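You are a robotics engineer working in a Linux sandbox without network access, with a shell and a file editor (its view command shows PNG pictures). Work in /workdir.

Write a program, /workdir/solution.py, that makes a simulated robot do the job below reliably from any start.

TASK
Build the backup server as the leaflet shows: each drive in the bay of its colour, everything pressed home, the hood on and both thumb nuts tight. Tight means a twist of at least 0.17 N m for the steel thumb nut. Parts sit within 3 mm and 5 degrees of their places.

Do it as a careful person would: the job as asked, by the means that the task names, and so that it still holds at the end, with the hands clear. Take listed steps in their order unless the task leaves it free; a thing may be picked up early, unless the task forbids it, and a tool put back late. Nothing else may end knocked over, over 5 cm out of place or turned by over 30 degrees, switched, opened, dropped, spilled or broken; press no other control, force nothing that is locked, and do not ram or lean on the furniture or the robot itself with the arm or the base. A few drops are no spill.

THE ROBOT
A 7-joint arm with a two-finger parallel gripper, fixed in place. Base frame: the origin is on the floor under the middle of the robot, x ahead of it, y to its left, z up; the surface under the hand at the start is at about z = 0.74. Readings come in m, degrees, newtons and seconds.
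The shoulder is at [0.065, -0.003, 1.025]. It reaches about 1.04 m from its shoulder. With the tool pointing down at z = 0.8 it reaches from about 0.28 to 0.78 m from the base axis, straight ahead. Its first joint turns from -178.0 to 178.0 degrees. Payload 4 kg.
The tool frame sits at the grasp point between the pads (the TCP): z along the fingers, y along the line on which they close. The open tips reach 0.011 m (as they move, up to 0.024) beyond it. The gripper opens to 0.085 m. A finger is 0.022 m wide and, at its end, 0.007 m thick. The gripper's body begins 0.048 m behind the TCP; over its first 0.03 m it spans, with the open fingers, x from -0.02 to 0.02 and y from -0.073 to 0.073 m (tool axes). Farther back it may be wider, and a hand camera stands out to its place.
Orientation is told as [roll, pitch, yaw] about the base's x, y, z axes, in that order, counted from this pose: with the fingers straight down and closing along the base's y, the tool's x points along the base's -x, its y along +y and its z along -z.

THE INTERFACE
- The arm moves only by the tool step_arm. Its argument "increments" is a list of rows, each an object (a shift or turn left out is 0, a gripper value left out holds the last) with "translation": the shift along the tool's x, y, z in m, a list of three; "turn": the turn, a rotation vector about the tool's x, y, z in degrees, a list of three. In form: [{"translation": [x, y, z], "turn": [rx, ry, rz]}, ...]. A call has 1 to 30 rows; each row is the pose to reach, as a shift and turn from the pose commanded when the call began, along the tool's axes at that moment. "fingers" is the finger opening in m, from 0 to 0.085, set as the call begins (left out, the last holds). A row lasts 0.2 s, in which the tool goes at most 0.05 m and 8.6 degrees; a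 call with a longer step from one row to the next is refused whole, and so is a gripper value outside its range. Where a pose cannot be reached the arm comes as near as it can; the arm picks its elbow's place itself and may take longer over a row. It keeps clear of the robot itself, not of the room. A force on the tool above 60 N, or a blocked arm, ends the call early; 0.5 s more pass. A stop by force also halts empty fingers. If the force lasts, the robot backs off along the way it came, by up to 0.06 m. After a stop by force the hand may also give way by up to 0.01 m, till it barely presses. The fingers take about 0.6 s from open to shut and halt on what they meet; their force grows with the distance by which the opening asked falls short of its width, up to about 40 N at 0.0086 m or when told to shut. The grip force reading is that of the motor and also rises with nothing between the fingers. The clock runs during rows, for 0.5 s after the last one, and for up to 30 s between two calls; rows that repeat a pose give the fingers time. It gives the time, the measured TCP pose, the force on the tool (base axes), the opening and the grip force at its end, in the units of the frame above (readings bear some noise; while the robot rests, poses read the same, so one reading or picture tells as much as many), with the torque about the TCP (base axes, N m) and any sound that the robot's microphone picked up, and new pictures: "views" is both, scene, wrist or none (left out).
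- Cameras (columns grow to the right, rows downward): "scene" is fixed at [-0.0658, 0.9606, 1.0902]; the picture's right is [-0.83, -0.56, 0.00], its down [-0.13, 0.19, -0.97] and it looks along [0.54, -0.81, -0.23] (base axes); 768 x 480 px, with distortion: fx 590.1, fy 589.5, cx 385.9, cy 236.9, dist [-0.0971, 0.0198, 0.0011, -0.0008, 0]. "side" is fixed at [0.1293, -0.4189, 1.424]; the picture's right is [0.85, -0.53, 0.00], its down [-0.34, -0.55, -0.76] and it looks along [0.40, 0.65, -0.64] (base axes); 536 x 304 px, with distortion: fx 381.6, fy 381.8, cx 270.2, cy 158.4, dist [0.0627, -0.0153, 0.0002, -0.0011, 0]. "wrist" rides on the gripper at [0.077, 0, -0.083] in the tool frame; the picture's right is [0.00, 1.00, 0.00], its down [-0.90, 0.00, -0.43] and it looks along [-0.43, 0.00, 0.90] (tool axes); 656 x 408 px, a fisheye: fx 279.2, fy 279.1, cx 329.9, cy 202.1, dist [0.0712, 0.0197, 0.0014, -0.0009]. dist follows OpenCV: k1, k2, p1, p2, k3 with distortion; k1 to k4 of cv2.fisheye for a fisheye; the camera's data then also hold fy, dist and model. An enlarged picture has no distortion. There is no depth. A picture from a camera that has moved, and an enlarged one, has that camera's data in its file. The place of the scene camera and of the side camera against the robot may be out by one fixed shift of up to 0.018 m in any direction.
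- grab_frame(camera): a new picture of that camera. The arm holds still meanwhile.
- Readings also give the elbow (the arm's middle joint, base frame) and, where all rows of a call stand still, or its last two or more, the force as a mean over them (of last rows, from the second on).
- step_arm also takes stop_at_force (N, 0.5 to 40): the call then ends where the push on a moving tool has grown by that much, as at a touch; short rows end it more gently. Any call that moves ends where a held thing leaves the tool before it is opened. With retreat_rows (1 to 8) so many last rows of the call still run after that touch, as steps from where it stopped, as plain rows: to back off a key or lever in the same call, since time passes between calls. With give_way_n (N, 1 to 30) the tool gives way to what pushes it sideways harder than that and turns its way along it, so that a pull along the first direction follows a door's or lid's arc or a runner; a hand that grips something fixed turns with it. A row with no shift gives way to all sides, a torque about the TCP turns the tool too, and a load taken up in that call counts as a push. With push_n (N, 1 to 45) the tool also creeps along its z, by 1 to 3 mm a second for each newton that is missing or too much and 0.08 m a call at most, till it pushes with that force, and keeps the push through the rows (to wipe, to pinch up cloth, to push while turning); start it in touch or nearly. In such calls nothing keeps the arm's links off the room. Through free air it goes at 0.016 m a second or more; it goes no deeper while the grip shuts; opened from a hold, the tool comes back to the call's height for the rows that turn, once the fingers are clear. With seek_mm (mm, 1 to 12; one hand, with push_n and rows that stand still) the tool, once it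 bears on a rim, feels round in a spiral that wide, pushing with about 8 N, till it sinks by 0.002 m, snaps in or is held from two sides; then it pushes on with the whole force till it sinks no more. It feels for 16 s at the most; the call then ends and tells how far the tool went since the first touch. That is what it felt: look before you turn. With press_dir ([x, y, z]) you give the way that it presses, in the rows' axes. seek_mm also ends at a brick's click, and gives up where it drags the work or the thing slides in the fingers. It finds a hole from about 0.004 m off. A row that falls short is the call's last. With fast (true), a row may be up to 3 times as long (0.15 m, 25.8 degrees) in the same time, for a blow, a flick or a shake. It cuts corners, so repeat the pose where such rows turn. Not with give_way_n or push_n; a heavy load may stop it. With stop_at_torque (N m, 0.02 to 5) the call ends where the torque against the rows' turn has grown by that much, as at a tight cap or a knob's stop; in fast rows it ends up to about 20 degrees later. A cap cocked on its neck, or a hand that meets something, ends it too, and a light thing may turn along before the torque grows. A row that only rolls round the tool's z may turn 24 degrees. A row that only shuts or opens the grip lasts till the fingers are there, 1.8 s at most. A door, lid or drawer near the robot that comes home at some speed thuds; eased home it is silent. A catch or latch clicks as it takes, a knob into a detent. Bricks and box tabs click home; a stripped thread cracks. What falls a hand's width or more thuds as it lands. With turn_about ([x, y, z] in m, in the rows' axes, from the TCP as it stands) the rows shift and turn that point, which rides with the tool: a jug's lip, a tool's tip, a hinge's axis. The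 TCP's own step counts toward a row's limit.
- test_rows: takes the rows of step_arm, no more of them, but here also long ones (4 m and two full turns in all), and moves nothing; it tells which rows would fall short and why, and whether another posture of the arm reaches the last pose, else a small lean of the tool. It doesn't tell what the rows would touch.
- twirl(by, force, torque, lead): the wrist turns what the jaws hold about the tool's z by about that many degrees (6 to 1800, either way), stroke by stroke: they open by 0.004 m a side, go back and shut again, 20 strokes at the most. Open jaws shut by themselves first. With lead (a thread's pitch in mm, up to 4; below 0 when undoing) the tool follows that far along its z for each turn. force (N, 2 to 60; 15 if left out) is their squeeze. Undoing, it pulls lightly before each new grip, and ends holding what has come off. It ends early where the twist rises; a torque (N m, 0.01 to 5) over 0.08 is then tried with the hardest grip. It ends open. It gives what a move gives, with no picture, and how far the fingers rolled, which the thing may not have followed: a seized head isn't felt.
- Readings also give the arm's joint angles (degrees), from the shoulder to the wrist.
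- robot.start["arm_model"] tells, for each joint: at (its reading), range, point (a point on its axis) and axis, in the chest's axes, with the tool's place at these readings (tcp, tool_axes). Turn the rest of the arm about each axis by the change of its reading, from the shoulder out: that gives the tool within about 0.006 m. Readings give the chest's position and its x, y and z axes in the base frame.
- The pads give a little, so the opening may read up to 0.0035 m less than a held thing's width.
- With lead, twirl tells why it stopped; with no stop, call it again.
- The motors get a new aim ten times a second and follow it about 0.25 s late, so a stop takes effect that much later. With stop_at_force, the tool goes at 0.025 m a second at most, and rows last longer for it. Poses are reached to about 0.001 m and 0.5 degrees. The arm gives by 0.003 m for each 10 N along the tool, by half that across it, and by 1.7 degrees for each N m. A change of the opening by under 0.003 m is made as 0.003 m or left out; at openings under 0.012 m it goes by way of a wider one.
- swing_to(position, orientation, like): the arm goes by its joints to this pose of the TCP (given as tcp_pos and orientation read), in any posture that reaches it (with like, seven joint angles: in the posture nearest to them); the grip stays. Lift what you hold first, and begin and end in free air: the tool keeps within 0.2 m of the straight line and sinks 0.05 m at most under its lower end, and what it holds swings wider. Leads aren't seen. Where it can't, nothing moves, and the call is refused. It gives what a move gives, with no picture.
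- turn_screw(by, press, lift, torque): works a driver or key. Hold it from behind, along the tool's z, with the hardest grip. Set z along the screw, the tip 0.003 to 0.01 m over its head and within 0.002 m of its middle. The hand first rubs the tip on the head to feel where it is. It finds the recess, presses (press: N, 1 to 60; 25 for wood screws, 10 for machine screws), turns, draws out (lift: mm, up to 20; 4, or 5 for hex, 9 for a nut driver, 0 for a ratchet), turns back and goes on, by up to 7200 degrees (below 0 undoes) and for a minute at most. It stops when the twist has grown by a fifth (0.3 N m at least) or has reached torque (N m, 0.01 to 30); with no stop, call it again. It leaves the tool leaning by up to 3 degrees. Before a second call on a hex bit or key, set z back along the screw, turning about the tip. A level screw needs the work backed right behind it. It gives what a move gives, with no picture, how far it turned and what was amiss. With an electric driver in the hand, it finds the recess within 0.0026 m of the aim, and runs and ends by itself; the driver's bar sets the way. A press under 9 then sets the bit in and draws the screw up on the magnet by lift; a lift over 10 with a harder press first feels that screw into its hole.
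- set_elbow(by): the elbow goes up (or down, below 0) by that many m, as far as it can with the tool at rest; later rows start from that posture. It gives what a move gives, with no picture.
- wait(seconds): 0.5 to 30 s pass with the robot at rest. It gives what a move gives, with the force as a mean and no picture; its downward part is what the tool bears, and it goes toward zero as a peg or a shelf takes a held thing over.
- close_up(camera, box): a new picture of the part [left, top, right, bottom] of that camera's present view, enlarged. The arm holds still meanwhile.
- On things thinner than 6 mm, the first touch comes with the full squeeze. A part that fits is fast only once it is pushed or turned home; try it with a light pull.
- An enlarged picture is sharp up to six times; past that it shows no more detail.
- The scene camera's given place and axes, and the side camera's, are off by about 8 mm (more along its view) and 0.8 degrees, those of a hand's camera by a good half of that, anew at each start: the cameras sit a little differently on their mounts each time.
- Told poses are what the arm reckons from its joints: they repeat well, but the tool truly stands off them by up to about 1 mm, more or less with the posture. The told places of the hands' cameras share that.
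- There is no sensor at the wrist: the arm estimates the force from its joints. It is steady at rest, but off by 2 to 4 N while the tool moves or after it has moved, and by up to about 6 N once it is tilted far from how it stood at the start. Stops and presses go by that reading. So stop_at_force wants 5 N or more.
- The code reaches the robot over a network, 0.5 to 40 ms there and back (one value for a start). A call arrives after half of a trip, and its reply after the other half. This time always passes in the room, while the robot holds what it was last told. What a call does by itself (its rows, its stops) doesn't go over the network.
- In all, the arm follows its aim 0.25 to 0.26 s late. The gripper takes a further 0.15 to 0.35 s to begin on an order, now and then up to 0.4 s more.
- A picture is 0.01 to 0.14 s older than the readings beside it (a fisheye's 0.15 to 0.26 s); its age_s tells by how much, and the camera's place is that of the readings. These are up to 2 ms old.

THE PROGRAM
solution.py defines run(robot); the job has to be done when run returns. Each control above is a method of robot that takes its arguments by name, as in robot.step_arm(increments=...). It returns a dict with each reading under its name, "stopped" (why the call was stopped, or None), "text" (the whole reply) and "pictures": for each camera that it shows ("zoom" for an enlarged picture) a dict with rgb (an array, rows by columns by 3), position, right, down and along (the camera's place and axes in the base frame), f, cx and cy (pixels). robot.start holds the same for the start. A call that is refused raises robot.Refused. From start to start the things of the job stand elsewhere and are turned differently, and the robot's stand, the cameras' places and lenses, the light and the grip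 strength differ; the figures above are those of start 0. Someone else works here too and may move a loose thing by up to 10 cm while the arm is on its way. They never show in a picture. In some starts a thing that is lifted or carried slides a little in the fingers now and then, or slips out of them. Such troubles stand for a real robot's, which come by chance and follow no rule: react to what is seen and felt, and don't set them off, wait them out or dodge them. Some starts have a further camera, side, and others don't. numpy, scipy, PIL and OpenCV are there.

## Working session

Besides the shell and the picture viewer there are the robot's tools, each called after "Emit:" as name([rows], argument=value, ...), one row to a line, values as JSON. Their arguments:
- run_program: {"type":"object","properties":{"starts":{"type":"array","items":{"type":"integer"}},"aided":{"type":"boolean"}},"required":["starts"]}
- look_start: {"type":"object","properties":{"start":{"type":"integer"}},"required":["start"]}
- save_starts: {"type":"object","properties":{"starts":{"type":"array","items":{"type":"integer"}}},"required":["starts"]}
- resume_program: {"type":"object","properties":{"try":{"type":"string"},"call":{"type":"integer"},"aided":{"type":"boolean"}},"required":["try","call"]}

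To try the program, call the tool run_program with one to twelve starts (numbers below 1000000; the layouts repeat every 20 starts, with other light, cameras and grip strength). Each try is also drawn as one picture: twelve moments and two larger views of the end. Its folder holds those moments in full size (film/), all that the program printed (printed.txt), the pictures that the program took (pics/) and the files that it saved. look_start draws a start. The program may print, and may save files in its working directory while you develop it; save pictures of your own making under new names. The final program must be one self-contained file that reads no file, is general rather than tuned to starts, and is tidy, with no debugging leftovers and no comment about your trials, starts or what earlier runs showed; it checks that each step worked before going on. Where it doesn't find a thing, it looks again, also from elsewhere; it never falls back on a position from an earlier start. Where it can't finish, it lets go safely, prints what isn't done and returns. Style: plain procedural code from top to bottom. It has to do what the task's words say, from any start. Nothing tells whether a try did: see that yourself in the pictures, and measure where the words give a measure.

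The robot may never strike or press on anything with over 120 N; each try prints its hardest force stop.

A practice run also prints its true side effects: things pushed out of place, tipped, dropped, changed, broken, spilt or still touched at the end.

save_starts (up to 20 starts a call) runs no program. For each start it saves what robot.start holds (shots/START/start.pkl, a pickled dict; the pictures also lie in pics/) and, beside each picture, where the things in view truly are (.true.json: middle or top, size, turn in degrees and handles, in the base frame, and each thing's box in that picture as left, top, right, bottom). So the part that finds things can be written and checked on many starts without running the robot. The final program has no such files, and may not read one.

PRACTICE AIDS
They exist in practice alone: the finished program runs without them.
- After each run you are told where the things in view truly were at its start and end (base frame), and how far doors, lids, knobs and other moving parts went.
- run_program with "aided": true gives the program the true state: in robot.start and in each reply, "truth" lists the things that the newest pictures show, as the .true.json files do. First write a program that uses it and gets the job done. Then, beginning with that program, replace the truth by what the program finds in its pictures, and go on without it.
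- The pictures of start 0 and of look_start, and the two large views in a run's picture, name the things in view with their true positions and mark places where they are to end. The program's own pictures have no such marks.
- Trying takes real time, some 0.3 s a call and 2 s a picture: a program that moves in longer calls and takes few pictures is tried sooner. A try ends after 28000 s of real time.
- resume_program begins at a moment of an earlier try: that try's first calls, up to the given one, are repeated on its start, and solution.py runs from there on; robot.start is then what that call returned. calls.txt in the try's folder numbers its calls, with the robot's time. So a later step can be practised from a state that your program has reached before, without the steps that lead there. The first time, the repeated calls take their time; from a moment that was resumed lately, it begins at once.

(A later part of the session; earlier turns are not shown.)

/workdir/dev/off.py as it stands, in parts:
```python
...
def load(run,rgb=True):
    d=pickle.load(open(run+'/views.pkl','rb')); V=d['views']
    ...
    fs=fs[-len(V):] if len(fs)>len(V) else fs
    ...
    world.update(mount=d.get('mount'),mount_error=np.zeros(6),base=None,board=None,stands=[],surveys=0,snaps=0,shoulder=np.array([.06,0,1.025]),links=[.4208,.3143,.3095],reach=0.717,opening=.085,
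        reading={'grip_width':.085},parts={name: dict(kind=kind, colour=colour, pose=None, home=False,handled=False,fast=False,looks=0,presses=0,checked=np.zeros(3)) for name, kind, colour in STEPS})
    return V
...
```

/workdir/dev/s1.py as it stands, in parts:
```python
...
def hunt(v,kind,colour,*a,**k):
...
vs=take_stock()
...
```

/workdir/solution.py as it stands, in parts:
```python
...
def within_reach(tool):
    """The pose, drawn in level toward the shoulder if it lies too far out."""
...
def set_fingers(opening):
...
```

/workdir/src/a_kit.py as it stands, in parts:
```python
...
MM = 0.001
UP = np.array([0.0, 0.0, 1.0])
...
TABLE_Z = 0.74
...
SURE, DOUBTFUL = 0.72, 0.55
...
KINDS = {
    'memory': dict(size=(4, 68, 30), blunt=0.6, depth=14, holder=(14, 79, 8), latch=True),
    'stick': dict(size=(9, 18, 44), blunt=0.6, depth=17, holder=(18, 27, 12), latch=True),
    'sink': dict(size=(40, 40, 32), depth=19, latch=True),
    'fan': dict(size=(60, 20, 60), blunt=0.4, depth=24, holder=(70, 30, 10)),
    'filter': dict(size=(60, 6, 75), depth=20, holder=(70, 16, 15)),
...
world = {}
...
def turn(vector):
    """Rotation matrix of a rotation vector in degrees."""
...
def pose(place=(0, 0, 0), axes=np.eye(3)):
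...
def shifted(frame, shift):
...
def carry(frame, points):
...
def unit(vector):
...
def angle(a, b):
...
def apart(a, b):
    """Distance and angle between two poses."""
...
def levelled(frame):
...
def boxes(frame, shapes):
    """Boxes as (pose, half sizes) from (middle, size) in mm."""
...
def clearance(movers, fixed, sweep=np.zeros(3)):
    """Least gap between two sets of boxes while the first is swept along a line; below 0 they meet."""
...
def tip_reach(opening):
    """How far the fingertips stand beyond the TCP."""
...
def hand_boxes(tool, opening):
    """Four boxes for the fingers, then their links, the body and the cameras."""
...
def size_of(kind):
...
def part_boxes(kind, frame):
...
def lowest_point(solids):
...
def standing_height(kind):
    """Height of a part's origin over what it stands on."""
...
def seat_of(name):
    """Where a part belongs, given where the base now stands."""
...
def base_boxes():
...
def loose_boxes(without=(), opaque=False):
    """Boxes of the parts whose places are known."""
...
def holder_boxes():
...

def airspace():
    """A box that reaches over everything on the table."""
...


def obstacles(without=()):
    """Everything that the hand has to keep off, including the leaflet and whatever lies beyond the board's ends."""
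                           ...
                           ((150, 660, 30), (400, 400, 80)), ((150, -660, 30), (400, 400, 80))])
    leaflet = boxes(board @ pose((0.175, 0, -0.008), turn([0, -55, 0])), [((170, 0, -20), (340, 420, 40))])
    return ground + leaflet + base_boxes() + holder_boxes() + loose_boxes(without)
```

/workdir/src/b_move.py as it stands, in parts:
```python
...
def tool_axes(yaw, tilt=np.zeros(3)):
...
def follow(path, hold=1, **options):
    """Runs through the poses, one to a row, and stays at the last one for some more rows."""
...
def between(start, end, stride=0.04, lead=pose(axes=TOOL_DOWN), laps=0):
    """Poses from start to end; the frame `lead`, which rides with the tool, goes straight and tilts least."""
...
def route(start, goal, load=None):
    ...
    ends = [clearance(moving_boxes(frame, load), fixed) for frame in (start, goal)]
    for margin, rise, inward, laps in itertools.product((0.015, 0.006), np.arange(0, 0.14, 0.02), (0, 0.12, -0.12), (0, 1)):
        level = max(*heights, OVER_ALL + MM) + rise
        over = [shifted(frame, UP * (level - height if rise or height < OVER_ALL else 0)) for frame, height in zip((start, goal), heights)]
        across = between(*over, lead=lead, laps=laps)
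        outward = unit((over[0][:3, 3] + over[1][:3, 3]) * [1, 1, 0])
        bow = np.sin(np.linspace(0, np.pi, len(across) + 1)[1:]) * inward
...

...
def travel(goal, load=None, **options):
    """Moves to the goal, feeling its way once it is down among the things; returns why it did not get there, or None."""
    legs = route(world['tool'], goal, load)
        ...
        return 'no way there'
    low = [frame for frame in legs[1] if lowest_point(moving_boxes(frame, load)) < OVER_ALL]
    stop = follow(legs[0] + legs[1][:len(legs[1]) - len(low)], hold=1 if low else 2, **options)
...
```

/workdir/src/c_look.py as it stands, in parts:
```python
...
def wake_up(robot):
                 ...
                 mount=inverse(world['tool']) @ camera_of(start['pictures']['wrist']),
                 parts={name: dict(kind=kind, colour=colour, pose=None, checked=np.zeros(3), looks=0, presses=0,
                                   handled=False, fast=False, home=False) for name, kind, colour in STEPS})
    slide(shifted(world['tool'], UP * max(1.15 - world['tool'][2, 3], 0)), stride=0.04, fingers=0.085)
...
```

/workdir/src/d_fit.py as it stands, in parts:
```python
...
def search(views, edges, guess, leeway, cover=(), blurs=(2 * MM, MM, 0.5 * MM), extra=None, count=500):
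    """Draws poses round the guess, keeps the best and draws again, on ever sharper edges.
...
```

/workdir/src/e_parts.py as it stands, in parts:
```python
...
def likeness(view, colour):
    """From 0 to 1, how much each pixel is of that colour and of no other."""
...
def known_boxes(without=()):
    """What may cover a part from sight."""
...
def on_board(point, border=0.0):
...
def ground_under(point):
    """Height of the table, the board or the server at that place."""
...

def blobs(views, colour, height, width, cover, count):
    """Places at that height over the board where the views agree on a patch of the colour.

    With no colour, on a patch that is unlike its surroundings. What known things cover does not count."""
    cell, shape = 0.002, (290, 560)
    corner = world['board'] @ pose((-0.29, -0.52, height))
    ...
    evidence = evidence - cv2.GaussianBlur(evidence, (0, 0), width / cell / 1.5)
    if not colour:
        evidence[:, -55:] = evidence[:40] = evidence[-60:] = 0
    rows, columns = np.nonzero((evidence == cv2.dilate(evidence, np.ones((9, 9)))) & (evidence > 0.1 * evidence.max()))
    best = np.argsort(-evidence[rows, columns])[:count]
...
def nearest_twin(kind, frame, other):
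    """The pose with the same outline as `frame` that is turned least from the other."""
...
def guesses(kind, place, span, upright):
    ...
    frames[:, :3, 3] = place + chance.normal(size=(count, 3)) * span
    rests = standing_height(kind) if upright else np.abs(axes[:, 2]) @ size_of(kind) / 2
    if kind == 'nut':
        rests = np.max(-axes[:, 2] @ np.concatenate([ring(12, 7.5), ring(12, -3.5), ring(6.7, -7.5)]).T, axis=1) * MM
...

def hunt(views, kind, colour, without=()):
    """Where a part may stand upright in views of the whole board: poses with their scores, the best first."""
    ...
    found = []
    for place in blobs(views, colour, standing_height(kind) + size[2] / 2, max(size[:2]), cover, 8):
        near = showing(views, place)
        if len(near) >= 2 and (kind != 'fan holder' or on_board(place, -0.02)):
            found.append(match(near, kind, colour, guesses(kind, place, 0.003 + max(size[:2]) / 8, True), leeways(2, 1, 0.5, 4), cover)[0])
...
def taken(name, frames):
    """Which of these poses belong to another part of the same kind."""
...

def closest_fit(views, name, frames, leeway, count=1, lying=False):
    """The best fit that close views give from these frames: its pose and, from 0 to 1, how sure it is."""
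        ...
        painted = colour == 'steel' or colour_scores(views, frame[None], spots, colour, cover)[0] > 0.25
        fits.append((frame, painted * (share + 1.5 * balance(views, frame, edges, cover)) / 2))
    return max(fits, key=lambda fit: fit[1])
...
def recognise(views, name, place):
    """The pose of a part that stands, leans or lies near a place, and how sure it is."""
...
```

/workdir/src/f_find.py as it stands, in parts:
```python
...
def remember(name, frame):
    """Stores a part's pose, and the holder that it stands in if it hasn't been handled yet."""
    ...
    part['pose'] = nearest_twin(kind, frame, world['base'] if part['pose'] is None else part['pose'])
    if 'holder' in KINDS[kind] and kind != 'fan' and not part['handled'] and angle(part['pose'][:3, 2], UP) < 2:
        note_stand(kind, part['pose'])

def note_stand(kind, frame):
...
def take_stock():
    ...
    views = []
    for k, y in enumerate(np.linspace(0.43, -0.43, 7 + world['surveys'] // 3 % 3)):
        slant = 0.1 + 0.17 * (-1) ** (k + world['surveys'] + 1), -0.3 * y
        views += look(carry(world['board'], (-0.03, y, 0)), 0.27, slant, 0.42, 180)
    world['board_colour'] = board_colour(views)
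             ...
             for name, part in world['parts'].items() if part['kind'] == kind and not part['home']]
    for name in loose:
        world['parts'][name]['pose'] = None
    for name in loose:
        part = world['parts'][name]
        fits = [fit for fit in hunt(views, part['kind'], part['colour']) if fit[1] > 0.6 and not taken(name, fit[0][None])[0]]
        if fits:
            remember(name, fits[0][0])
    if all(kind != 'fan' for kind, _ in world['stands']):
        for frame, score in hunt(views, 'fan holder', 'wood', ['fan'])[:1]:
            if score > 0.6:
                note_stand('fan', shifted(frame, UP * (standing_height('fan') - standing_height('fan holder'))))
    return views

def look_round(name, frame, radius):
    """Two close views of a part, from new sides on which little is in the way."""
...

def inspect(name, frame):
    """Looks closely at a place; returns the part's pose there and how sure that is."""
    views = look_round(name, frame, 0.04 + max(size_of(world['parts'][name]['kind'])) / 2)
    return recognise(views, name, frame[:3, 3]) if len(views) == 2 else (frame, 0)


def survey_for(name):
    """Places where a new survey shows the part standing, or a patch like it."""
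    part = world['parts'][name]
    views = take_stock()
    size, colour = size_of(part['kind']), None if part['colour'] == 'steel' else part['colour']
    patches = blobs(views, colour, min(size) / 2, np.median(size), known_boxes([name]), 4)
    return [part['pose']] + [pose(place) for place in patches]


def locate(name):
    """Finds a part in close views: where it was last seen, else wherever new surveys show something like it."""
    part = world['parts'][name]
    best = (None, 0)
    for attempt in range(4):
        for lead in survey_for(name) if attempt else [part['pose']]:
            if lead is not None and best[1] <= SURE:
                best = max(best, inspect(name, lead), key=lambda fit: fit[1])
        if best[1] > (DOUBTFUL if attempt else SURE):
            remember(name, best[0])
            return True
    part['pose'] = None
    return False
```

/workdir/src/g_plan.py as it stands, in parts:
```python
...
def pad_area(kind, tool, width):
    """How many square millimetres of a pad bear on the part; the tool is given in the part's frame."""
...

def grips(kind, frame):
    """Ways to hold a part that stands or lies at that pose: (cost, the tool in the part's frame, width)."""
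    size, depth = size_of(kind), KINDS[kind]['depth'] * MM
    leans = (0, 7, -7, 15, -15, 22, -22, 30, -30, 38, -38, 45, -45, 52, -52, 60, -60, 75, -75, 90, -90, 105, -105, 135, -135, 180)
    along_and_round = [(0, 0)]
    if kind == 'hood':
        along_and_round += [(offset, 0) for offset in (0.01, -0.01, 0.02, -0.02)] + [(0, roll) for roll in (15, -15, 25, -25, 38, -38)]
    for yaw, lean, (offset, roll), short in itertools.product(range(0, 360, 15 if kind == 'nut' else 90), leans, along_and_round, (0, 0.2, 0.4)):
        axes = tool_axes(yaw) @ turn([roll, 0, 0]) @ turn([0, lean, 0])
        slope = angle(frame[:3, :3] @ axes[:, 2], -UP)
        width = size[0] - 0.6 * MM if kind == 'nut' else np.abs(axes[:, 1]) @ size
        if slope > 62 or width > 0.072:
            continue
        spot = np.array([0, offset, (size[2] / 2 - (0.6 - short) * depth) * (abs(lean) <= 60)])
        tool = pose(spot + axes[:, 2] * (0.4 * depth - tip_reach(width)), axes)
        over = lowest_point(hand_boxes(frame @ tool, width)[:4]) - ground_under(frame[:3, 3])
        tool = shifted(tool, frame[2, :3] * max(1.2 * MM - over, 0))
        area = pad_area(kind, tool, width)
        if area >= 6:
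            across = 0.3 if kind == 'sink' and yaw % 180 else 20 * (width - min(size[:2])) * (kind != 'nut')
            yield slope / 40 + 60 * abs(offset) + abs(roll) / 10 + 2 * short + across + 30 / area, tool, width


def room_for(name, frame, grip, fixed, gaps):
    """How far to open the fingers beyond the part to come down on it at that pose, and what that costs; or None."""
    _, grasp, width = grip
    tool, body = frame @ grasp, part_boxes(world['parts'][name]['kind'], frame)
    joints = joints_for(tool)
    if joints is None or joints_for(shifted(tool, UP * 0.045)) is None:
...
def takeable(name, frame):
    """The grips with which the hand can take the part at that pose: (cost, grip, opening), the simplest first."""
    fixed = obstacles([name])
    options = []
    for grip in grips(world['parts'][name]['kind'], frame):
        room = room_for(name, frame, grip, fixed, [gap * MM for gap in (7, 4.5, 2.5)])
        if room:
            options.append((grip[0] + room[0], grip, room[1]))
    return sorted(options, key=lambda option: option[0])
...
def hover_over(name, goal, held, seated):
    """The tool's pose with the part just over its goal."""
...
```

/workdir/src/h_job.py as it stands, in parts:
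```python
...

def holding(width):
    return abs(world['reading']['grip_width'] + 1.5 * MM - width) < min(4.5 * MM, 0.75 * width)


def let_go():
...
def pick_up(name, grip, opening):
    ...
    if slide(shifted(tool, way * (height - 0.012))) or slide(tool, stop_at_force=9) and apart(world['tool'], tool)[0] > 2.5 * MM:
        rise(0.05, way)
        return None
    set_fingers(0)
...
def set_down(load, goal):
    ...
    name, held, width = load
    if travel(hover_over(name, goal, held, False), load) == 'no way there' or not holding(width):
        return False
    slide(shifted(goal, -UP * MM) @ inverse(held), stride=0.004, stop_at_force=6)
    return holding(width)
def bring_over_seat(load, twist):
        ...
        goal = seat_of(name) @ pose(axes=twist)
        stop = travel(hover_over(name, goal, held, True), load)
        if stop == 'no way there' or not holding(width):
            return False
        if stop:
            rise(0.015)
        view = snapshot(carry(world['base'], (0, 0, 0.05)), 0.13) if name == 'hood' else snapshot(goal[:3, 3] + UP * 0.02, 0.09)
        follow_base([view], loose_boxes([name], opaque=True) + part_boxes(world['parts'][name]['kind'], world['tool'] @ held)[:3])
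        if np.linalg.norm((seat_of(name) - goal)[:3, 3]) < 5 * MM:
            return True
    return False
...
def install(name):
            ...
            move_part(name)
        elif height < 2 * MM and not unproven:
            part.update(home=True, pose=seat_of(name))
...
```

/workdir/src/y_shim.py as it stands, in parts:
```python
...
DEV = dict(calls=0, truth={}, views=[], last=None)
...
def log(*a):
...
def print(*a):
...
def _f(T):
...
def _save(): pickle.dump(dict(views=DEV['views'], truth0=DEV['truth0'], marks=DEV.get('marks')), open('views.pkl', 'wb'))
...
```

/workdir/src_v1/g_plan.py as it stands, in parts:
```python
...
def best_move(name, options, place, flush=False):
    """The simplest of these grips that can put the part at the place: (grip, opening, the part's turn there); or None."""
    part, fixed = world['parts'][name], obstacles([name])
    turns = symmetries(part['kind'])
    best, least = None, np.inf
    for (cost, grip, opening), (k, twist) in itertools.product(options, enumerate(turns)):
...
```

```bash
cd /workdir && cat > dev/ed.py <<'E'
def sub(f,a,b):
    f='/workdir/src/'+f; s=open(f).read(); assert s.count(a)==1,(f,s.count(a),a); open(f,'w').write(s.replace(a,b))
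def fn(f,name,new):
    """replace a whole top-level function"""
    import re
    f='/workdir/src/'+f; s=open(f).read()
    m=re.search(r'^def %s\(.*?(?=^\n\n|\Z)'%name,s,re.S|re.M); assert m,name
    open(f,'w').write(s[:m.start()]+new.strip('\n')+'\n'+s[m.end():])
E
python - <<'E'
exec(open('/workdir/dev/ed.py').read())
fn('h_job.py','holding','''
def holding(width):
    return max(width - 5 * MM, 1.5 * MM) < world['reading']['grip_width'] < width + 3 * MM
''')
sub('h_job.py','''        stop = travel(hover_over(name, goal, held, True), load)
        if stop == 'no way there' or not holding(width):
            return False
        if stop:
            rise(0.015)
''','''        hover = hover_over(name, goal, held, True)
        stop = travel(hover, load)
        if stop == 'no way there' or not holding(width):
            return False
        if stop:
            rise(0.015, stop_at_force=15)
        if apart(world['tool'], hover)[0] > 0.04:
            continue
''')
sub('h_job.py','''        if np.linalg.norm((seat_of(name) - goal)[:3, 3]) < 5 * MM:
            return True''','''        if np.linalg.norm((seat_of(name) - goal)[:3, 3]) < 5 * MM:
            return holding(width)''')
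sub('h_job.py','''    if travel(hover_over(name, goal, held, False), load) == 'no way there' or not holding(width):
        return False
''','''    hover = hover_over(name, goal, held, False)
    travel(hover, load)
    if apart(world['tool'], hover)[0] > 0.025 or not holding(width):
        return False
''')
sub('h_job.py','''        rise(0.05, way)
        return None''','''        part['refused'].append(tool)
        rise(0.05, way)
        return None''')
sub('c_look.py','''checked=np.zeros(3), looks=0, presses=0,
''','''checked=np.zeros(3), refused=[], looks=0, presses=0,
''')
sub('g_plan.py','''            options.append((grip[0] + room[0], grip, room[1]))''','''            tool = frame @ grip[1]
            refusals = sum(abs(tool[:3, 1] @ other[:3, 1]) > 0.8 and apart(tool, other)[0] < 0.02 for other in part['refused'])
            options.append((grip[0] + room[0] + 2 * refusals, grip, room[1]))''')
sub('g_plan.py','''    fixed = obstacles([name])
    options = []
    for grip in grips(world['parts'][name]['kind'], frame):''','''    part, fixed = world['parts'][name], obstacles([name])
    options = []
    for grip in grips(part['kind'], frame):''')
fn('g_plan.py','grips','''
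def grips(kind, frame):
    """Ways to hold a part that stands or lies at that pose: (cost, the tool in the part's frame, width)."""
    size, depth = size_of(kind), KINDS[kind]['depth'] * MM
    leans = (0, 7, -7, 15, -15, 22, -22, 30, -30, 38, -38, 45, -45, 52, -52, 60, -60, 75, -75, 90, -90, 105, -105, 135, -135, 180)
    along_and_round = [(0, 0), (0, 90), (0, -90)]
    if kind == 'hood':
        along_and_round = [(offset, 0) for offset in (0, 0.01, -0.01, 0.02, -0.02)] + [(0, roll) for roll in (15, -15, 25, -25, 38, -38)]
    for yaw, lean, (offset, roll) in itertools.product(range(0, 360, 15 if kind == 'nut' else 90), leans, along_and_round):
        axes = tool_axes(yaw) @ turn([roll, 0, 0]) @ turn([0, lean, 0])
        slope = angle(frame[:3, :3] @ axes[:, 2], -UP)
        width = size[0] - 0.6 * MM if kind == 'nut' and not roll else np.abs(axes[:, 1]) @ size
        if slope > 62 or width > 0.076 or abs(roll) == 90 and abs(lean) > (0 if kind == 'nut' else 38):
            continue
        for short in (0, 0.2, 0.4):
            if axes[2, 2] < -0.45:
                tips = UP * (size[2] / 2 - (0.6 - short) * depth) + axes[:, 2] * 0.4 * depth + (0, offset, 0)
            else:
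                thickness = np.min(size / (np.abs(axes[:, 2]) + 1e-6))
                tips = axes[:, 2] * (min(thickness, depth) * (1 - short) - thickness / 2)
            tool = pose(tips - axes[:, 2] * tip_reach(width), axes)
            over = lowest_point(hand_boxes(frame @ tool, width)[:4]) - ground_under(frame[:3, 3])
            tool = shifted(tool, frame[2, :3] * max(1.2 * MM - over, 0))
            area = pad_area(kind, tool, width)
            if area >= 6:
                across = 0.3 if kind == 'sink' and yaw % 180 else 20 * (width - min(size[:2])) * (kind != 'nut')
                yield slope / 40 + 60 * abs(offset) + abs(roll) / 10 * (kind == 'hood') + 2 * short + across + 30 / area, tool, width
''')
sub('b_move.py','''    low = [frame for frame in legs[1] if''','''    if load and load[0] == 'hood':
        return follow(legs[0] + legs[1], stop_at_force=15)
    low = [frame for frame in legs[1] if''')
sub('b_move.py','''    """Moves to the goal, feeling its way once it is down among the things; returns why it did not get there, or None."""''','''    """Moves to the goal, feeling its way once it is down among the things, and all the way with the heavy hood.

    Returns why it did not get there, or None."""''')
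sub('b_move.py','''    for margin, rise, inward, laps in itertools.product((0.015, 0.006), np.arange(0, 0.14, 0.02), (0, 0.12, -0.12), (0, 1)):
''','''    place = (start @ lead)[:3, 3] * [1, 1, 0]
    draws = (0.08, 0) if load and load[0] == 'hood' and np.linalg.norm(place) > 0.82 else (0,)
    for margin, rise, inward, laps, draw in itertools.product((0.015, 0.006), np.arange(0, 0.14, 0.02), (0, 0.12, -0.12), (0, 1), draws):
''')
sub('b_move.py','''        across = between(*over, lead=lead, laps=laps)
''','''        over[0] = shifted(over[0], -unit(place) * draw)
        across = between(*over, lead=lead, laps=laps)
''')
sub('a_kit.py','''    leaflet = boxes(board @ pose((0.175, 0, -0.008), turn([0, -55, 0])), [((170, 0, -20), (340, 420, 40))])
    return ground + leaflet + base_boxes()''','''    return ground + leaflet_boxes() + base_boxes()''')
sub('a_kit.py','''def airspace():''','''def leaflet_boxes():
    return boxes(world['board'] @ pose((0.175, 0, -0.008), turn([0, -55, 0])), [((170, 0, -20), (340, 420, 40))])


def airspace():''')
# blobs
sub('e_parts.py','''def blobs(views, colour, height, width, cover, count):
    """Places at that height over the board where the views agree on a patch of the colour.

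    With no colour, on a patch that is unlike its surroundings. What known things cover does not count."""
''','''def blobs(views, colour, height, width, without, count):
    """Places at that height over or near the board where the views agree on a patch of the colour.

    With no colour, on a patch that is unlike its surroundings. What known things cover does not count."""
    cover = base_boxes() + leaflet_boxes() + loose_boxes(without, opaque=True) + holder_boxes() * (colour in (None, 'wood'))
''')
sub('e_parts.py','''    if not colour:
        evidence[:, -55:] = evidence[:40] = evidence[-60:] = 0
''','''    border = -0.025 if colour == 'wood' else 0.03 * world['surveys']
    evidence *= cv2.resize(on_board(carry(corner, coarse), border).reshape(shape[1] // 2, -1).astype(np.float32), shape)
''')
sub('e_parts.py','''def hunt(views, kind, colour, without=()):''','''def hunt(views, kind, colour, without):''')
sub('e_parts.py','''max(size[:2]), cover, 8):''','''max(size[:2]), without, 8):''')
sub('e_parts.py','''        if len(near) >= 2 and (kind != 'fan holder' or on_board(place, -0.02)):''','''        if len(near) >= 2:''')
sub('e_parts.py','''        fits.append((frame, painted * (share''','''        fits.append((frame, painted * can_rest(name, frame) * (share''')
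sub('e_parts.py','''def closest_fit(''','''def can_rest(name, frame):
    """Whether a part can stay at that pose: in touch with something, and not sunk into the table or the server."""
    solids = part_boxes(world['parts'][name]['kind'], frame)
    return (clearance(solids, obstacles([name])) < 5 * MM and lowest_point(solids) > TABLE_Z - 7 * MM
            and clearance(solids[:1], base_boxes()[:2] + leaflet_boxes()) > -6 * MM)


def closest_fit(''')
sub('e_parts.py','''    rests = standing_height(kind) if upright else np.abs(axes[:, 2]) @ size_of(kind) / 2
''','''    rests = np.max([np.abs(axes[:, 2]) @ half - axes[:, 2] @ box[:3, 3] for box, half in part_boxes(kind, np.eye(4))], axis=0)
''')
sub('f_find.py','''angle(part['pose'][:3, 2], UP) < 2:
        note_stand(kind, part['pose'])''','''angle(part['pose'][:3, 2], UP) < 5:
        note_stand(kind, levelled(part['pose']))''')
sub('f_find.py','''    for name in loose:
        world['parts'][name]['pose'] = None
    for name in loose:
        part = world['parts'][name]
        fits = [fit for fit in hunt(views, part['kind'], part['colour']) if fit[1] > 0.6 and not taken(name, fit[0][None])[0]]
        if fits:
            remember(name, fits[0][0])
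''','''    for name in loose:
        part = world['parts'][name]
        fits = [frame for frame, score in hunt(views, part['kind'], part['colour'], [name]) if score > 0.6 and not taken(name, frame[None])[0]]
        if fits:
            remember(name, fits[0])
        else:
            part['pose'] = None
''')
sub('f_find.py','''np.median(size), known_boxes([name]), 4)''','''np.median(size), [name], 4)''')
fn('f_find.py','inspect','''
def inspect(name, frame):
    """Looks closely at a place; returns the part's pose there, or None. A doubtful fit has to come again from other sides."""
    kind, before = world['parts'][name]['kind'], None
    for _ in range(3):
        views = look_round(name, frame, 0.04 + max(size_of(kind)) / 2)
        frame, sureness = recognise(views, name, frame[:3, 3]) if len(views) == 2 else (frame, 0)
        if sureness < DOUBTFUL:
            return None
        gap, twist = apart(nearest_twin(kind, frame, before), before) if before is not None else (np.inf, np.inf)
        if sureness > SURE or gap < 3 * MM and twist < 8:
            return frame
        before = frame
    return None
''')
fn('f_find.py','locate','''
def locate(name):
    """Finds a part in close views: where it was last seen, else wherever new surveys show something like it."""
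    part = world['parts'][name]
    last = part['pose']
    for attempt in range(4):
        for lead in survey_for(name) + [last] if attempt else [last]:
            frame = None if lead is None else inspect(name, lead)
            if frame is not None:
                remember(name, frame)
                return True
    part['pose'] = None
    return False
''')
E
sed -i 's/presses=0,checked/presses=0,refused=[],checked/' dev/off.py
python dev/s1.py runs/020_start19 0 "fan holder"; python dev/s1.py runs/020_start11 1 memory "fan holder"; python dev/s1.py runs/020_start6 0 fan nut "fan holder"
```

```text
fan holder [([-109, -200, 7], 1.01), ([126, 33, -7], 0.65), ([126, -180, -5], 0.5), ([127, -83, -3], 0.46)]
{'far mem': [484, 550], 'near me': [433, 551], 'boot st': [499, -3], 'heat si': [469, 660], 'fan': [462, 240], 'filter': [499, 65], 'blue dr': [644, 54], 'green d': [644, 149], 'yellow ': [644, 9], 'orange ': [644, -38], 'red dri': [644, 102], 'hood': [630, 612], 'near nu': [494, 385], 'far nut': [534, 160]} 10
memory [([-125, 220, 15], 0.71), ([118, 509, 8], 0.52)]
memory [([-176, 220, 13], 0.76), ([118, 509, 8], 0.52)]
fan holder [([129, 221, -7], 0.69), ([130, 91, -6], 0.68), ([131, -70, -4], 0.63), ([-110, -200, 6], 0.57)]
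{'far mem': [535, 350], 'near me': [484, 350], 'boot st': [549, -204], 'heat si': [519, 427], 'fan': [549, -69], 'filter': [549, -134], 'blue dr': [694, -144], 'green d': [694, -49], 'yellow ': [694, -190], 'orange ': [695, -237], 'red dri': [694, -96], 'hood': [633, 439], 'near nu': [521, 61], 'far nut': None} 10
fan []
nut [([-169, -1, 8], 0.79), ([-228, -43, 0], 0.7), ([-89, 439, 3], 0.2), ([-110, 425, -4], 0.19), ([-193, -148, 13], 0.15)]
nut [([-228, -43, 0], 0.7), ([-126, 188, 2], 0.3), ([-229, 366, 1], 0.24), ([-89, 439, 3], 0.2), ([-110, 425, -4], 0.19)]
fan holder [([-110, -200, 5], 0.99), ([-231, -156, -2], 0.66), ([-224, 6, 9], 0.61), ([-224, -281, 8], 0.6), ([129, -83, -5], 0.58)]
{'far mem': [484, 450], 'near me': [433, 450], 'boot st': [498, -104], 'heat si': [469, 559], 'fan': None, 'filter': [499, -35], 'blue dr': [644, -45], 'green d': [644, 48], 'yellow ': [643, -90], 'orange ': [645, -139], 'red dri': [644, 1], 'hood': [583, 538], 'near nu': [441, 229], 'far nut': [381, 187]} 10
```

```bash
cd /workdir && python - <<'E'
exec(open('/workdir/dev/ed.py').read())
sub('f_find.py','''        for frame, score in hunt(views, 'fan holder', 'wood', ['fan'])[:1]:
            if score > 0.6:
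                note_stand('fan', shifted(frame, UP * (standing_height('fan') - standing_height('fan holder'))))
''','''        fits = [frame for frame, score in hunt(views, 'fan holder', 'wood', ['fan']) if score > 0.5 and on_board(frame[:3, 3], -0.02)]
        if fits:
            note_stand('fan', shifted(levelled(fits[0]), UP * (standing_height('fan') - standing_height('fan holder'))))
''')
E
cat >> dev/s1.py <<'E'
if os.environ.get('B'):
    n=os.environ['B']; p=world['parts'][n]; size=size_of(p['kind'])
    print([np.round(b*1000).astype(int).tolist() for b in blobs(vs,p['colour'],standing_height(p['kind'])+size[2]/2,max(size[:2]),[n],8)])
    cv2.imwrite('v/s.png',np.vstack([np.hstack([cv2.resize(v['rgb'][:,:,::-1],(400,400)) for v in vs[2:6]]),np.hstack([cv2.resize(cv2.cvtColor((likeness(v,p['colour'])*255).astype(np.uint8),cv2.COLOR_GRAY2BGR),(400,400)) for v in vs[2:6]])]))
E
B=fan python dev/s1.py runs/020_start6 0 fan
```

```text
fan []
{'far mem': [484, 450], 'near me': [433, 450], 'boot st': [498, -104], 'heat si': [469, 559], 'fan': None, 'filter': [499, -35], 'blue dr': [644, -45], 'green d': [644, 48], 'yellow ': [643, -90], 'orange ': [645, -139], 'red dri': [644, 1], 'hood': [583, 538], 'near nu': [441, 229], 'far nut': [381, 187]} 10
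[[467, 98, 808]]
```

View /workdir/v/s.png

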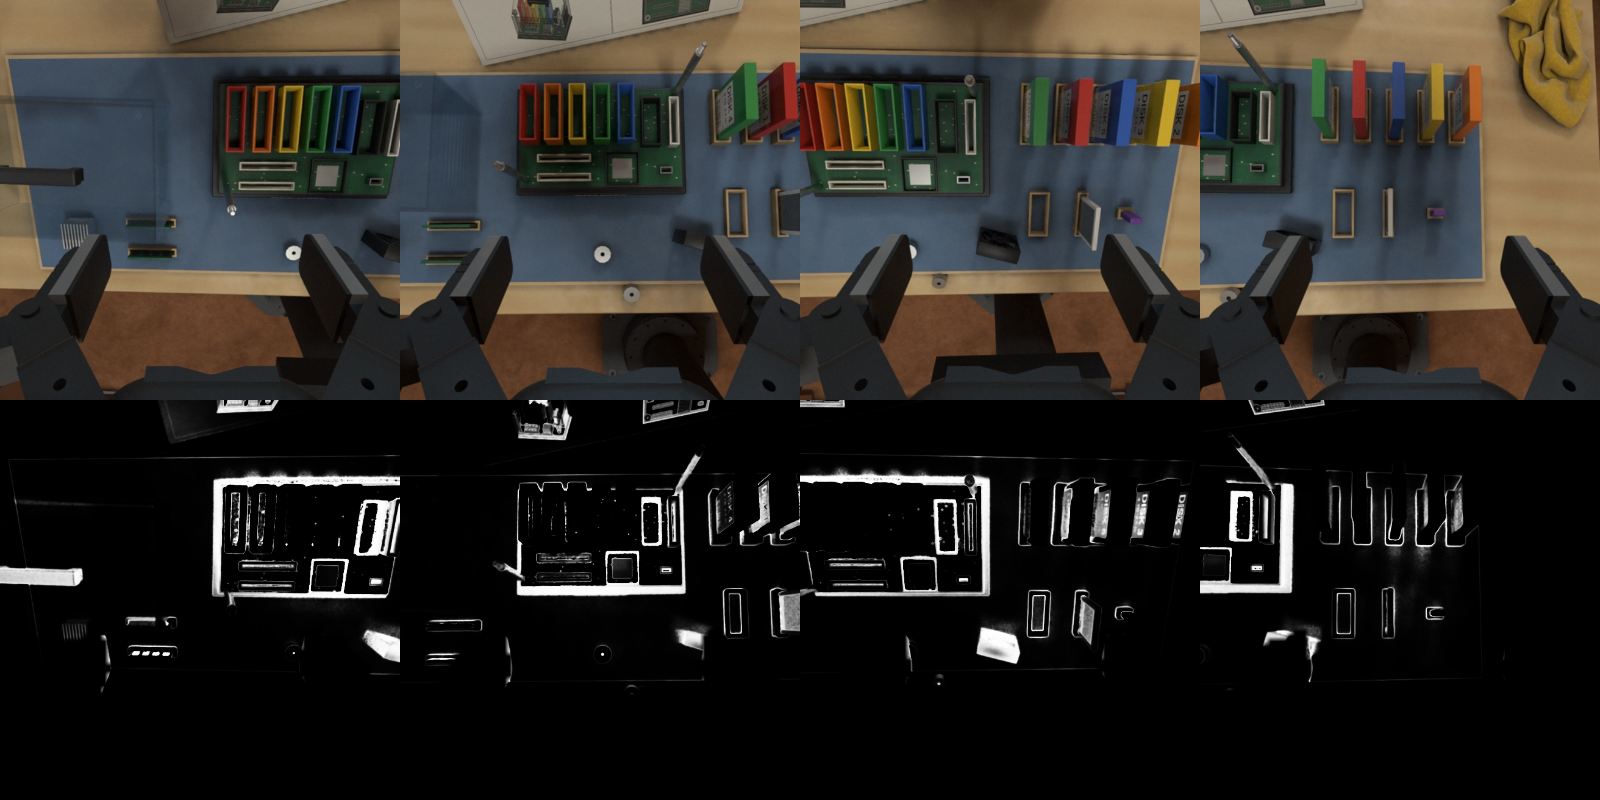

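```bash
cd /workdir && python - <<'E'
exec(open('/workdir/dev/ed.py').read())
sub('f_find.py',"np.linspace(0.43, -0.43, 7 + world['surveys'] // 3 % 3)","np.linspace(0.43, -0.43, 9 + world['surveys'] // 3 % 3)")
sub('f_find.py',"(-0.03, y, 0)), 0.27, slant","(-0.075, y, 0)), 0.3, slant")
E
grep -B12 "PRESS_ON_TOP" runs/020_start{6,9,15,19}/log.txt | grep -E "CHECK_SEAT|INSERT" | cut -c1-150 | head; (time python dev/p1.py 16 9 11 0 6) 2>&1 | cut -c1-400
cat > dev/t_drop.py <<'E'

# ---- drop test: each part is let fall once, somewhere low on its way
_bring = bring_over_seat
DEV['dropped'] = set()
DROP = set(DROP_KINDS)
def bring_over_seat(load, twist):
    name, held, width = load
    if name in DEV['dropped'] or world['parts'][name]['kind'] not in DROP:
        return _bring(load, twist)
    DEV['dropped'].add(name)
    chance = np.random.default_rng(int(world['tool'][0, 3] * 1e6) % 100000)
    if chance.random() < 0.3:
        rise(chance.uniform(0.01, 0.06)); where = 'source'
    else:
        hover = hover_over(name, seat_of(name) @ pose(axes=twist), held, True)
        travel(within_reach(shifted(hover, UP * chance.uniform(0.0, 0.03 if name == 'hood' else 0.07) + np.append(chance.normal(size=2) * 0.002, 0))), load); where = 'seat'
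    set_fingers(width + 0.012); set_fingers(0)
    log('=== DROPPED', name, where, _f(world['tool'] @ held))
    return False
_install2 = install
def install(name):
    start = DEV['calls']
    class Enough(Exception): pass
    global locate
    keep = locate
    def limited(n):
        if DEV['calls'] - start > 170: raise Enough()
        return keep(n)
    locate = limited
    try:
        _install2(name)
    except Enough:
        log('=== FAILED (gave up)', name); _save()
    locate = keep
    return True
E
(cat src/[a-m]_*.py src/y_shim.py; echo "DROP_KINDS=['memory','stick','sink','fan','filter','drive','nut']"; cat dev/t_drop.py) > solution.py
```

```text
runs/020_start6/log.txt-[83 303s] CHECK_SEAT near memory True h 3.2 ERR [-0.2 -0.2  3.7] dyaw -0.2 tilt 1/2 
runs/020_start9/log.txt-[82 316s] CHECK_SEAT near memory True h 3.7 ERR [0.2 0.3 3.9] dyaw -0.5 tilt 1/2 
runs/020_start15/log.txt-[56 240s] CHECK_SEAT far memory True h 4.0 ERR [ 1.3 -0.6  4. ] dyaw 0.3 tilt 3/2 
runs/020_start19/log.txt-[82 326s] CHECK_SEAT near memory True h 3.3 ERR [0.6 0.2 3.7] dyaw -0.1 tilt 1/1 
16 13 heat s l7/7 w40+14 | hood l44/44 w20+9 VIA [ 15.  265.  147.5] yaw 180.0 tilt [0. 0.] | hood l22/22 w16+14 | near n l41/15 w23+14 | far nu l7/7 w23+14
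9 11 far me l7/7 w4+14 | heat s l30/30 w40+14 | fan l7/7 w20+14 | blue d l7/7 w15+14 | green  l15/15 w15+14 | yellow l15/15 w15+14 | orange l15/15 w15+14 | red dr l22/22 w15+14 | hood l60/60 w16+14 | near n l7/7 w23+14 | far nu l15/15 w23+14
11 9 far me l0/0 w4+9 | heat s l7/7 w40+14 | hood l30/30 w16+14 | near n l44/52 w23+5
0 13 far me l0/0 w4+9 | heat s l22/22 w40+14 VIA [-135.  115.   16.] yaw 0.0 tilt [0. 0.] | hood l7/7 w16+14 | near n l15/15 w23+14
6 8 far me l22/22 w68+14 | near m l0/0 w4+9 | heat s l15/15 w40+14 | hood l22/22 w16+14 | near n l13/7 w23+14

real	0m55.268s
user	0m54.990s
sys	0m0.071s
```

```bash
cd /workdir && python - <<'E'
exec(open('/workdir/dev/ed.py').read())
sub('h_job.py',"elif height < 2 * MM and not unproven:","elif height < min(2 + part['presses'], 5) * MM and not unproven:")
E
(cat src/[a-m]_*.py src/y_shim.py; echo "DROP_KINDS=['memory','stick','sink','fan','filter','drive','nut']"; cat dev/t_drop.py) > solution.py
```

```text
(no output)
```

Emit:
run_program(starts=[47,48,52,53], aided=true)

```text
start 47: the program ran to its end; ended at 2500 s after 918 calls; force stops 0; side effects: none; picture: runs/022_start47/film.png
truly, at the start (base frame, m): cooling fan middle [0.339, 0.097, 0.778], turned 28.0 degrees; dust filter middle [0.4, 0.015, 0.785], turned -90.0 degrees; clear server hood middle [0.53, 0.563, 0.825], turned -90.0 degrees; memory module middle [0.385, 0.5, 0.763], turned -90.0 degrees; memory module middle [0.335, 0.5, 0.763], turned -90.0 degrees; heat sink middle [0.392, 0.584, 0.764], turned 50.0 degrees; boot stick middle [0.4, -0.055, 0.77], turned -90.0 degrees; red disk drive middle [0.545, 0.053, 0.798], turned -90.0 degrees; orange disk drive middle [0.545, -0.088, 0.798], turned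 -90.0 degrees; yellow disk drive middle [0.545, -0.041, 0.798], turned -90.0 degrees; green disk drive middle [0.545, 0.1, 0.798], turned -90.0 degrees; blue disk drive middle [0.545, 0.006, 0.798], turned -90.0 degrees; steel thumb nut middle [0.312, 0.275, 0.755], turned 158.0 degrees; steel thumb nut middle [0.333, 0.168, 0.755], turned -143.0 degrees; server base middle [0.51, 0.28, 0.823], turned -90.0 degrees; blue work board middle [0.46, 0.28, 0.753], turned -90.0 degrees
truly, at the end (base frame, m): cooling fan middle [0.528, 0.21, 0.808], turned 90.0 degrees; dust filter middle [0.528, 0.179, 0.816], turned -90.0 degrees; clear server hood middle [0.51, 0.28, 0.839], turned -90.0 degrees; memory module middle [0.452, 0.332, 0.793], turned -89.0 degrees; memory module middle [0.477, 0.342, 0.788], turned -96.0 degrees; heat sink middle [0.465, 0.25, 0.794], turned -90.0 degrees; boot stick middle [0.46, 0.19, 0.8], turned -90.0 degrees; red disk drive middle [0.538, 0.378, 0.828], turned -90.0 degrees; orange disk drive middle [0.538, 0.345, 0.828], turned 90.0 degrees; yellow disk drive middle [0.538, 0.312, 0.828], turned -90.0 degrees; green disk drive middle [0.538, 0.279, 0.828], turned 90.0 degrees; blue disk drive middle [0.538, 0.246, 0.828], turned -90.0 degrees; steel thumb nut middle [0.571, 0.174, 0.896], turned 129.0 degrees; steel thumb nut middle [0.449, 0.386, 0.896], turned -155.0 degrees; server leaflet middle [0.774, 0.276, 0.873], turned -101.0 degrees; server base middle [0.51, 0.28, 0.823], turned -90.0 degrees
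Not done: far memory.

start 48: the program ran to its end; ended at 2322 s after 888 calls; force stops 1, the hardest at 141 N; side effects: none; picture: runs/022_start48/film.png
truly, at the start (base frame, m): cooling fan middle [0.386, 0.182, 0.778], turned -154.0 degrees; dust filter middle [0.45, -0.035, 0.785], turned -90.0 degrees; clear server hood middle [0.58, 0.513, 0.825], turned -90.0 degrees; memory module middle [0.435, 0.45, 0.763], turned -90.0 degrees; memory module middle [0.385, 0.45, 0.763], turned -90.0 degrees; heat sink middle [0.441, 0.521, 0.764], turned 12.0 degrees; boot stick middle [0.45, -0.105, 0.77], turned -90.0 degrees; red disk drive middle [0.595, 0.003, 0.798], turned -90.0 degrees; orange disk drive middle [0.595, -0.138, 0.798], turned -90.0 degrees; yellow disk drive middle [0.595, -0.091, 0.798], turned -90.0 degrees; green disk drive middle [0.595, 0.05, 0.798], turned -90.0 degrees; blue disk drive middle [0.595, -0.044, 0.798], turned -90.0 degrees; steel thumb nut middle [0.358, 0.532, 0.755], turned -109.0 degrees; steel thumb nut middle [0.506, 0.071, 0.755], turned -42.0 degrees; blue work board middle [0.51, 0.23, 0.753], turned -90.0 degrees; server base middle [0.56, 0.23, 0.823], turned -90.0 degrees
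truly, at the end (base frame, m): cooling fan middle [0.579, 0.16, 0.808], turned -90.0 degrees; dust filter middle [0.578, 0.129, 0.816], turned -91.0 degrees; clear server hood middle [0.561, 0.23, 0.839], turned -90.0 degrees; memory module middle [0.495, 0.285, 0.793], turned -90.0 degrees; memory module middle [0.504, 0.28, 0.798], turned -90.0 degrees; heat sink middle [0.516, 0.2, 0.794], turned -90.0 degrees; boot stick middle [0.511, 0.14, 0.8], turned -89.0 degrees; red disk drive middle [0.589, 0.328, 0.828], turned -90.0 degrees; orange disk drive middle [0.589, 0.295, 0.828], turned -90.0 degrees; yellow disk drive middle [0.589, 0.262, 0.828], turned -90.0 degrees; green disk drive middle [0.589, 0.229, 0.828], turned 90.0 degrees; blue disk drive middle [0.589, 0.196, 0.828], turned -90.0 degrees; steel thumb nut middle [0.622, 0.124, 0.896], turned -133.0 degrees; steel thumb nut middle [0.5, 0.336, 0.896], turned -58.0 degrees; server base middle [0.561, 0.23, 0.823], turned -90.0 degrees; server leaflet middle [0.817, 0.227, 0.873], turned -97.0 degrees
Not done: far memory, near memory.

start 52: the program ran to its end; ended at 2702 s after 1082 calls; force stops 0; side effects: none; picture: runs/022_start52/film.png
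truly, at the start (base frame, m): cooling fan middle [0.397, 0.02, 0.778], turned 175.0 degrees; dust filter middle [0.45, -0.085, 0.785], turned -90.0 degrees; clear server hood middle [0.58, 0.463, 0.825], turned -90.0 degrees; memory module middle [0.435, 0.4, 0.763], turned -90.0 degrees; memory module middle [0.385, 0.4, 0.763], turned -90.0 degrees; heat sink middle [0.435, 0.495, 0.764], turned 48.0 degrees; boot stick middle [0.45, -0.155, 0.77], turned -90.0 degrees; red disk drive middle [0.595, -0.047, 0.798], turned -90.0 degrees; orange disk drive middle [0.595, -0.188, 0.798], turned -90.0 degrees; yellow disk drive middle [0.595, -0.141, 0.798], turned -90.0 degrees; green disk drive middle [0.595, 0.0, 0.798], turned -90.0 degrees; blue disk drive middle [0.595, -0.094, 0.798], turned -90.0 degrees; steel thumb nut middle [0.335, 0.291, 0.749], turned 2.0 degrees; steel thumb nut middle [0.442, 0.101, 0.755], turned -109.0 degrees; blue work board middle [0.51, 0.18, 0.753], turned -90.0 degrees; server base middle [0.56, 0.18, 0.823], turned -90.0 degrees
truly, at the end (base frame, m): cooling fan middle [0.577, 0.11, 0.808], turned 90.0 degrees; dust filter middle [0.58, 0.079, 0.83], turned -91.0 degrees; clear server hood middle [0.56, 0.18, 0.839], turned -90.0 degrees; memory module middle [0.53, 0.255, 0.788], turned -80.0 degrees; memory module middle [0.502, 0.232, 0.793], turned -90.0 degrees; heat sink middle [0.426, 0.172, 0.764], turned 90.0 degrees; boot stick middle [0.509, 0.09, 0.8], turned -90.0 degrees; red disk drive middle [0.588, 0.277, 0.828], turned -90.0 degrees; orange disk drive middle [0.588, 0.244, 0.828], turned 90.0 degrees; yellow disk drive middle [0.588, 0.211, 0.828], turned -90.0 degrees; green disk drive middle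 [0.588, 0.178, 0.828], turned -90.0 degrees; blue disk drive middle [0.588, 0.145, 0.828], turned -90.0 degrees; steel thumb nut middle [0.68, 0.145, 0.753], turned 53.0 degrees; steel thumb nut middle [0.499, 0.286, 0.896], turned -124.0 degrees; server leaflet middle [0.804, 0.241, 0.873], turned -96.0 degrees; server base middle [0.56, 0.18, 0.823], turned -90.0 degrees
Not done: far memory, heat sink, far nut.

start 53: the program ran to its end; ended at 4337 s after 1693 calls; force stops 3, the hardest at 85 N; side effects: none; picture: runs/022_start53/film.png
truly, at the start (base frame, m): cooling fan middle [0.41, 0.206, 0.778], turned -61.0 degrees; dust filter middle [0.45, -0.035, 0.785], turned -90.0 degrees; clear server hood middle [0.58, 0.513, 0.825], turned -90.0 degrees; memory module middle [0.435, 0.45, 0.763], turned -90.0 degrees; memory module middle [0.385, 0.45, 0.763], turned -90.0 degrees; heat sink middle [0.405, 0.328, 0.764], turned -135.0 degrees; boot stick middle [0.45, -0.105, 0.77], turned -90.0 degrees; red disk drive middle [0.595, 0.003, 0.798], turned -90.0 degrees; orange disk drive middle [0.595, -0.138, 0.798], turned -90.0 degrees; yellow disk drive middle [0.595, -0.091, 0.798], turned -90.0 degrees; green disk drive middle [0.595, 0.05, 0.798], turned -90.0 degrees; blue disk drive middle [0.595, -0.044, 0.798], turned -90.0 degrees; steel thumb nut middle [0.335, 0.219, 0.749], turned 135.0 degrees; steel thumb nut middle [0.394, 0.081, 0.755], turned 8.0 degrees; blue work board middle [0.51, 0.23, 0.753], turned -90.0 degrees; server base middle [0.56, 0.23, 0.823], turned -90.0 degrees
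truly, at the end (base frame, m): cooling fan middle [0.577, 0.16, 0.808], turned -91.0 degrees; dust filter middle [0.577, 0.129, 0.816], turned -91.0 degrees; clear server hood middle [0.552, 0.224, 0.855], turned -90.0 degrees; memory module middle [0.465, 0.245, 0.767], turned -180.0 degrees; memory module middle [0.529, 0.282, 0.793], turned -90.0 degrees; heat sink middle [0.406, 0.328, 0.764], turned -136.0 degrees; boot stick middle [0.517, 0.062, 0.752], turned 16.0 degrees; red disk drive middle [0.589, 0.328, 0.828], turned -90.0 degrees; orange disk drive middle [0.588, 0.295, 0.828], turned -91.0 degrees; yellow disk drive middle [0.588, 0.262, 0.828], turned -90.0 degrees; green disk drive middle [0.588, 0.229, 0.828], turned -90.0 degrees; blue disk drive middle [0.587, 0.196, 0.828], turned 90.0 degrees; steel thumb nut middle [0.617, 0.122, 0.912], turned 106.0 degrees; steel thumb nut middle [0.395, 0.081, 0.755], turned -9.0 degrees; server base middle [0.56, 0.23, 0.823], turned -90.0 degrees; blue work board middle [0.511, 0.23, 0.753], turned -90.0 degrees
Not done: near memory, boot stick, heat sink, hood, near nut, far nut.
```

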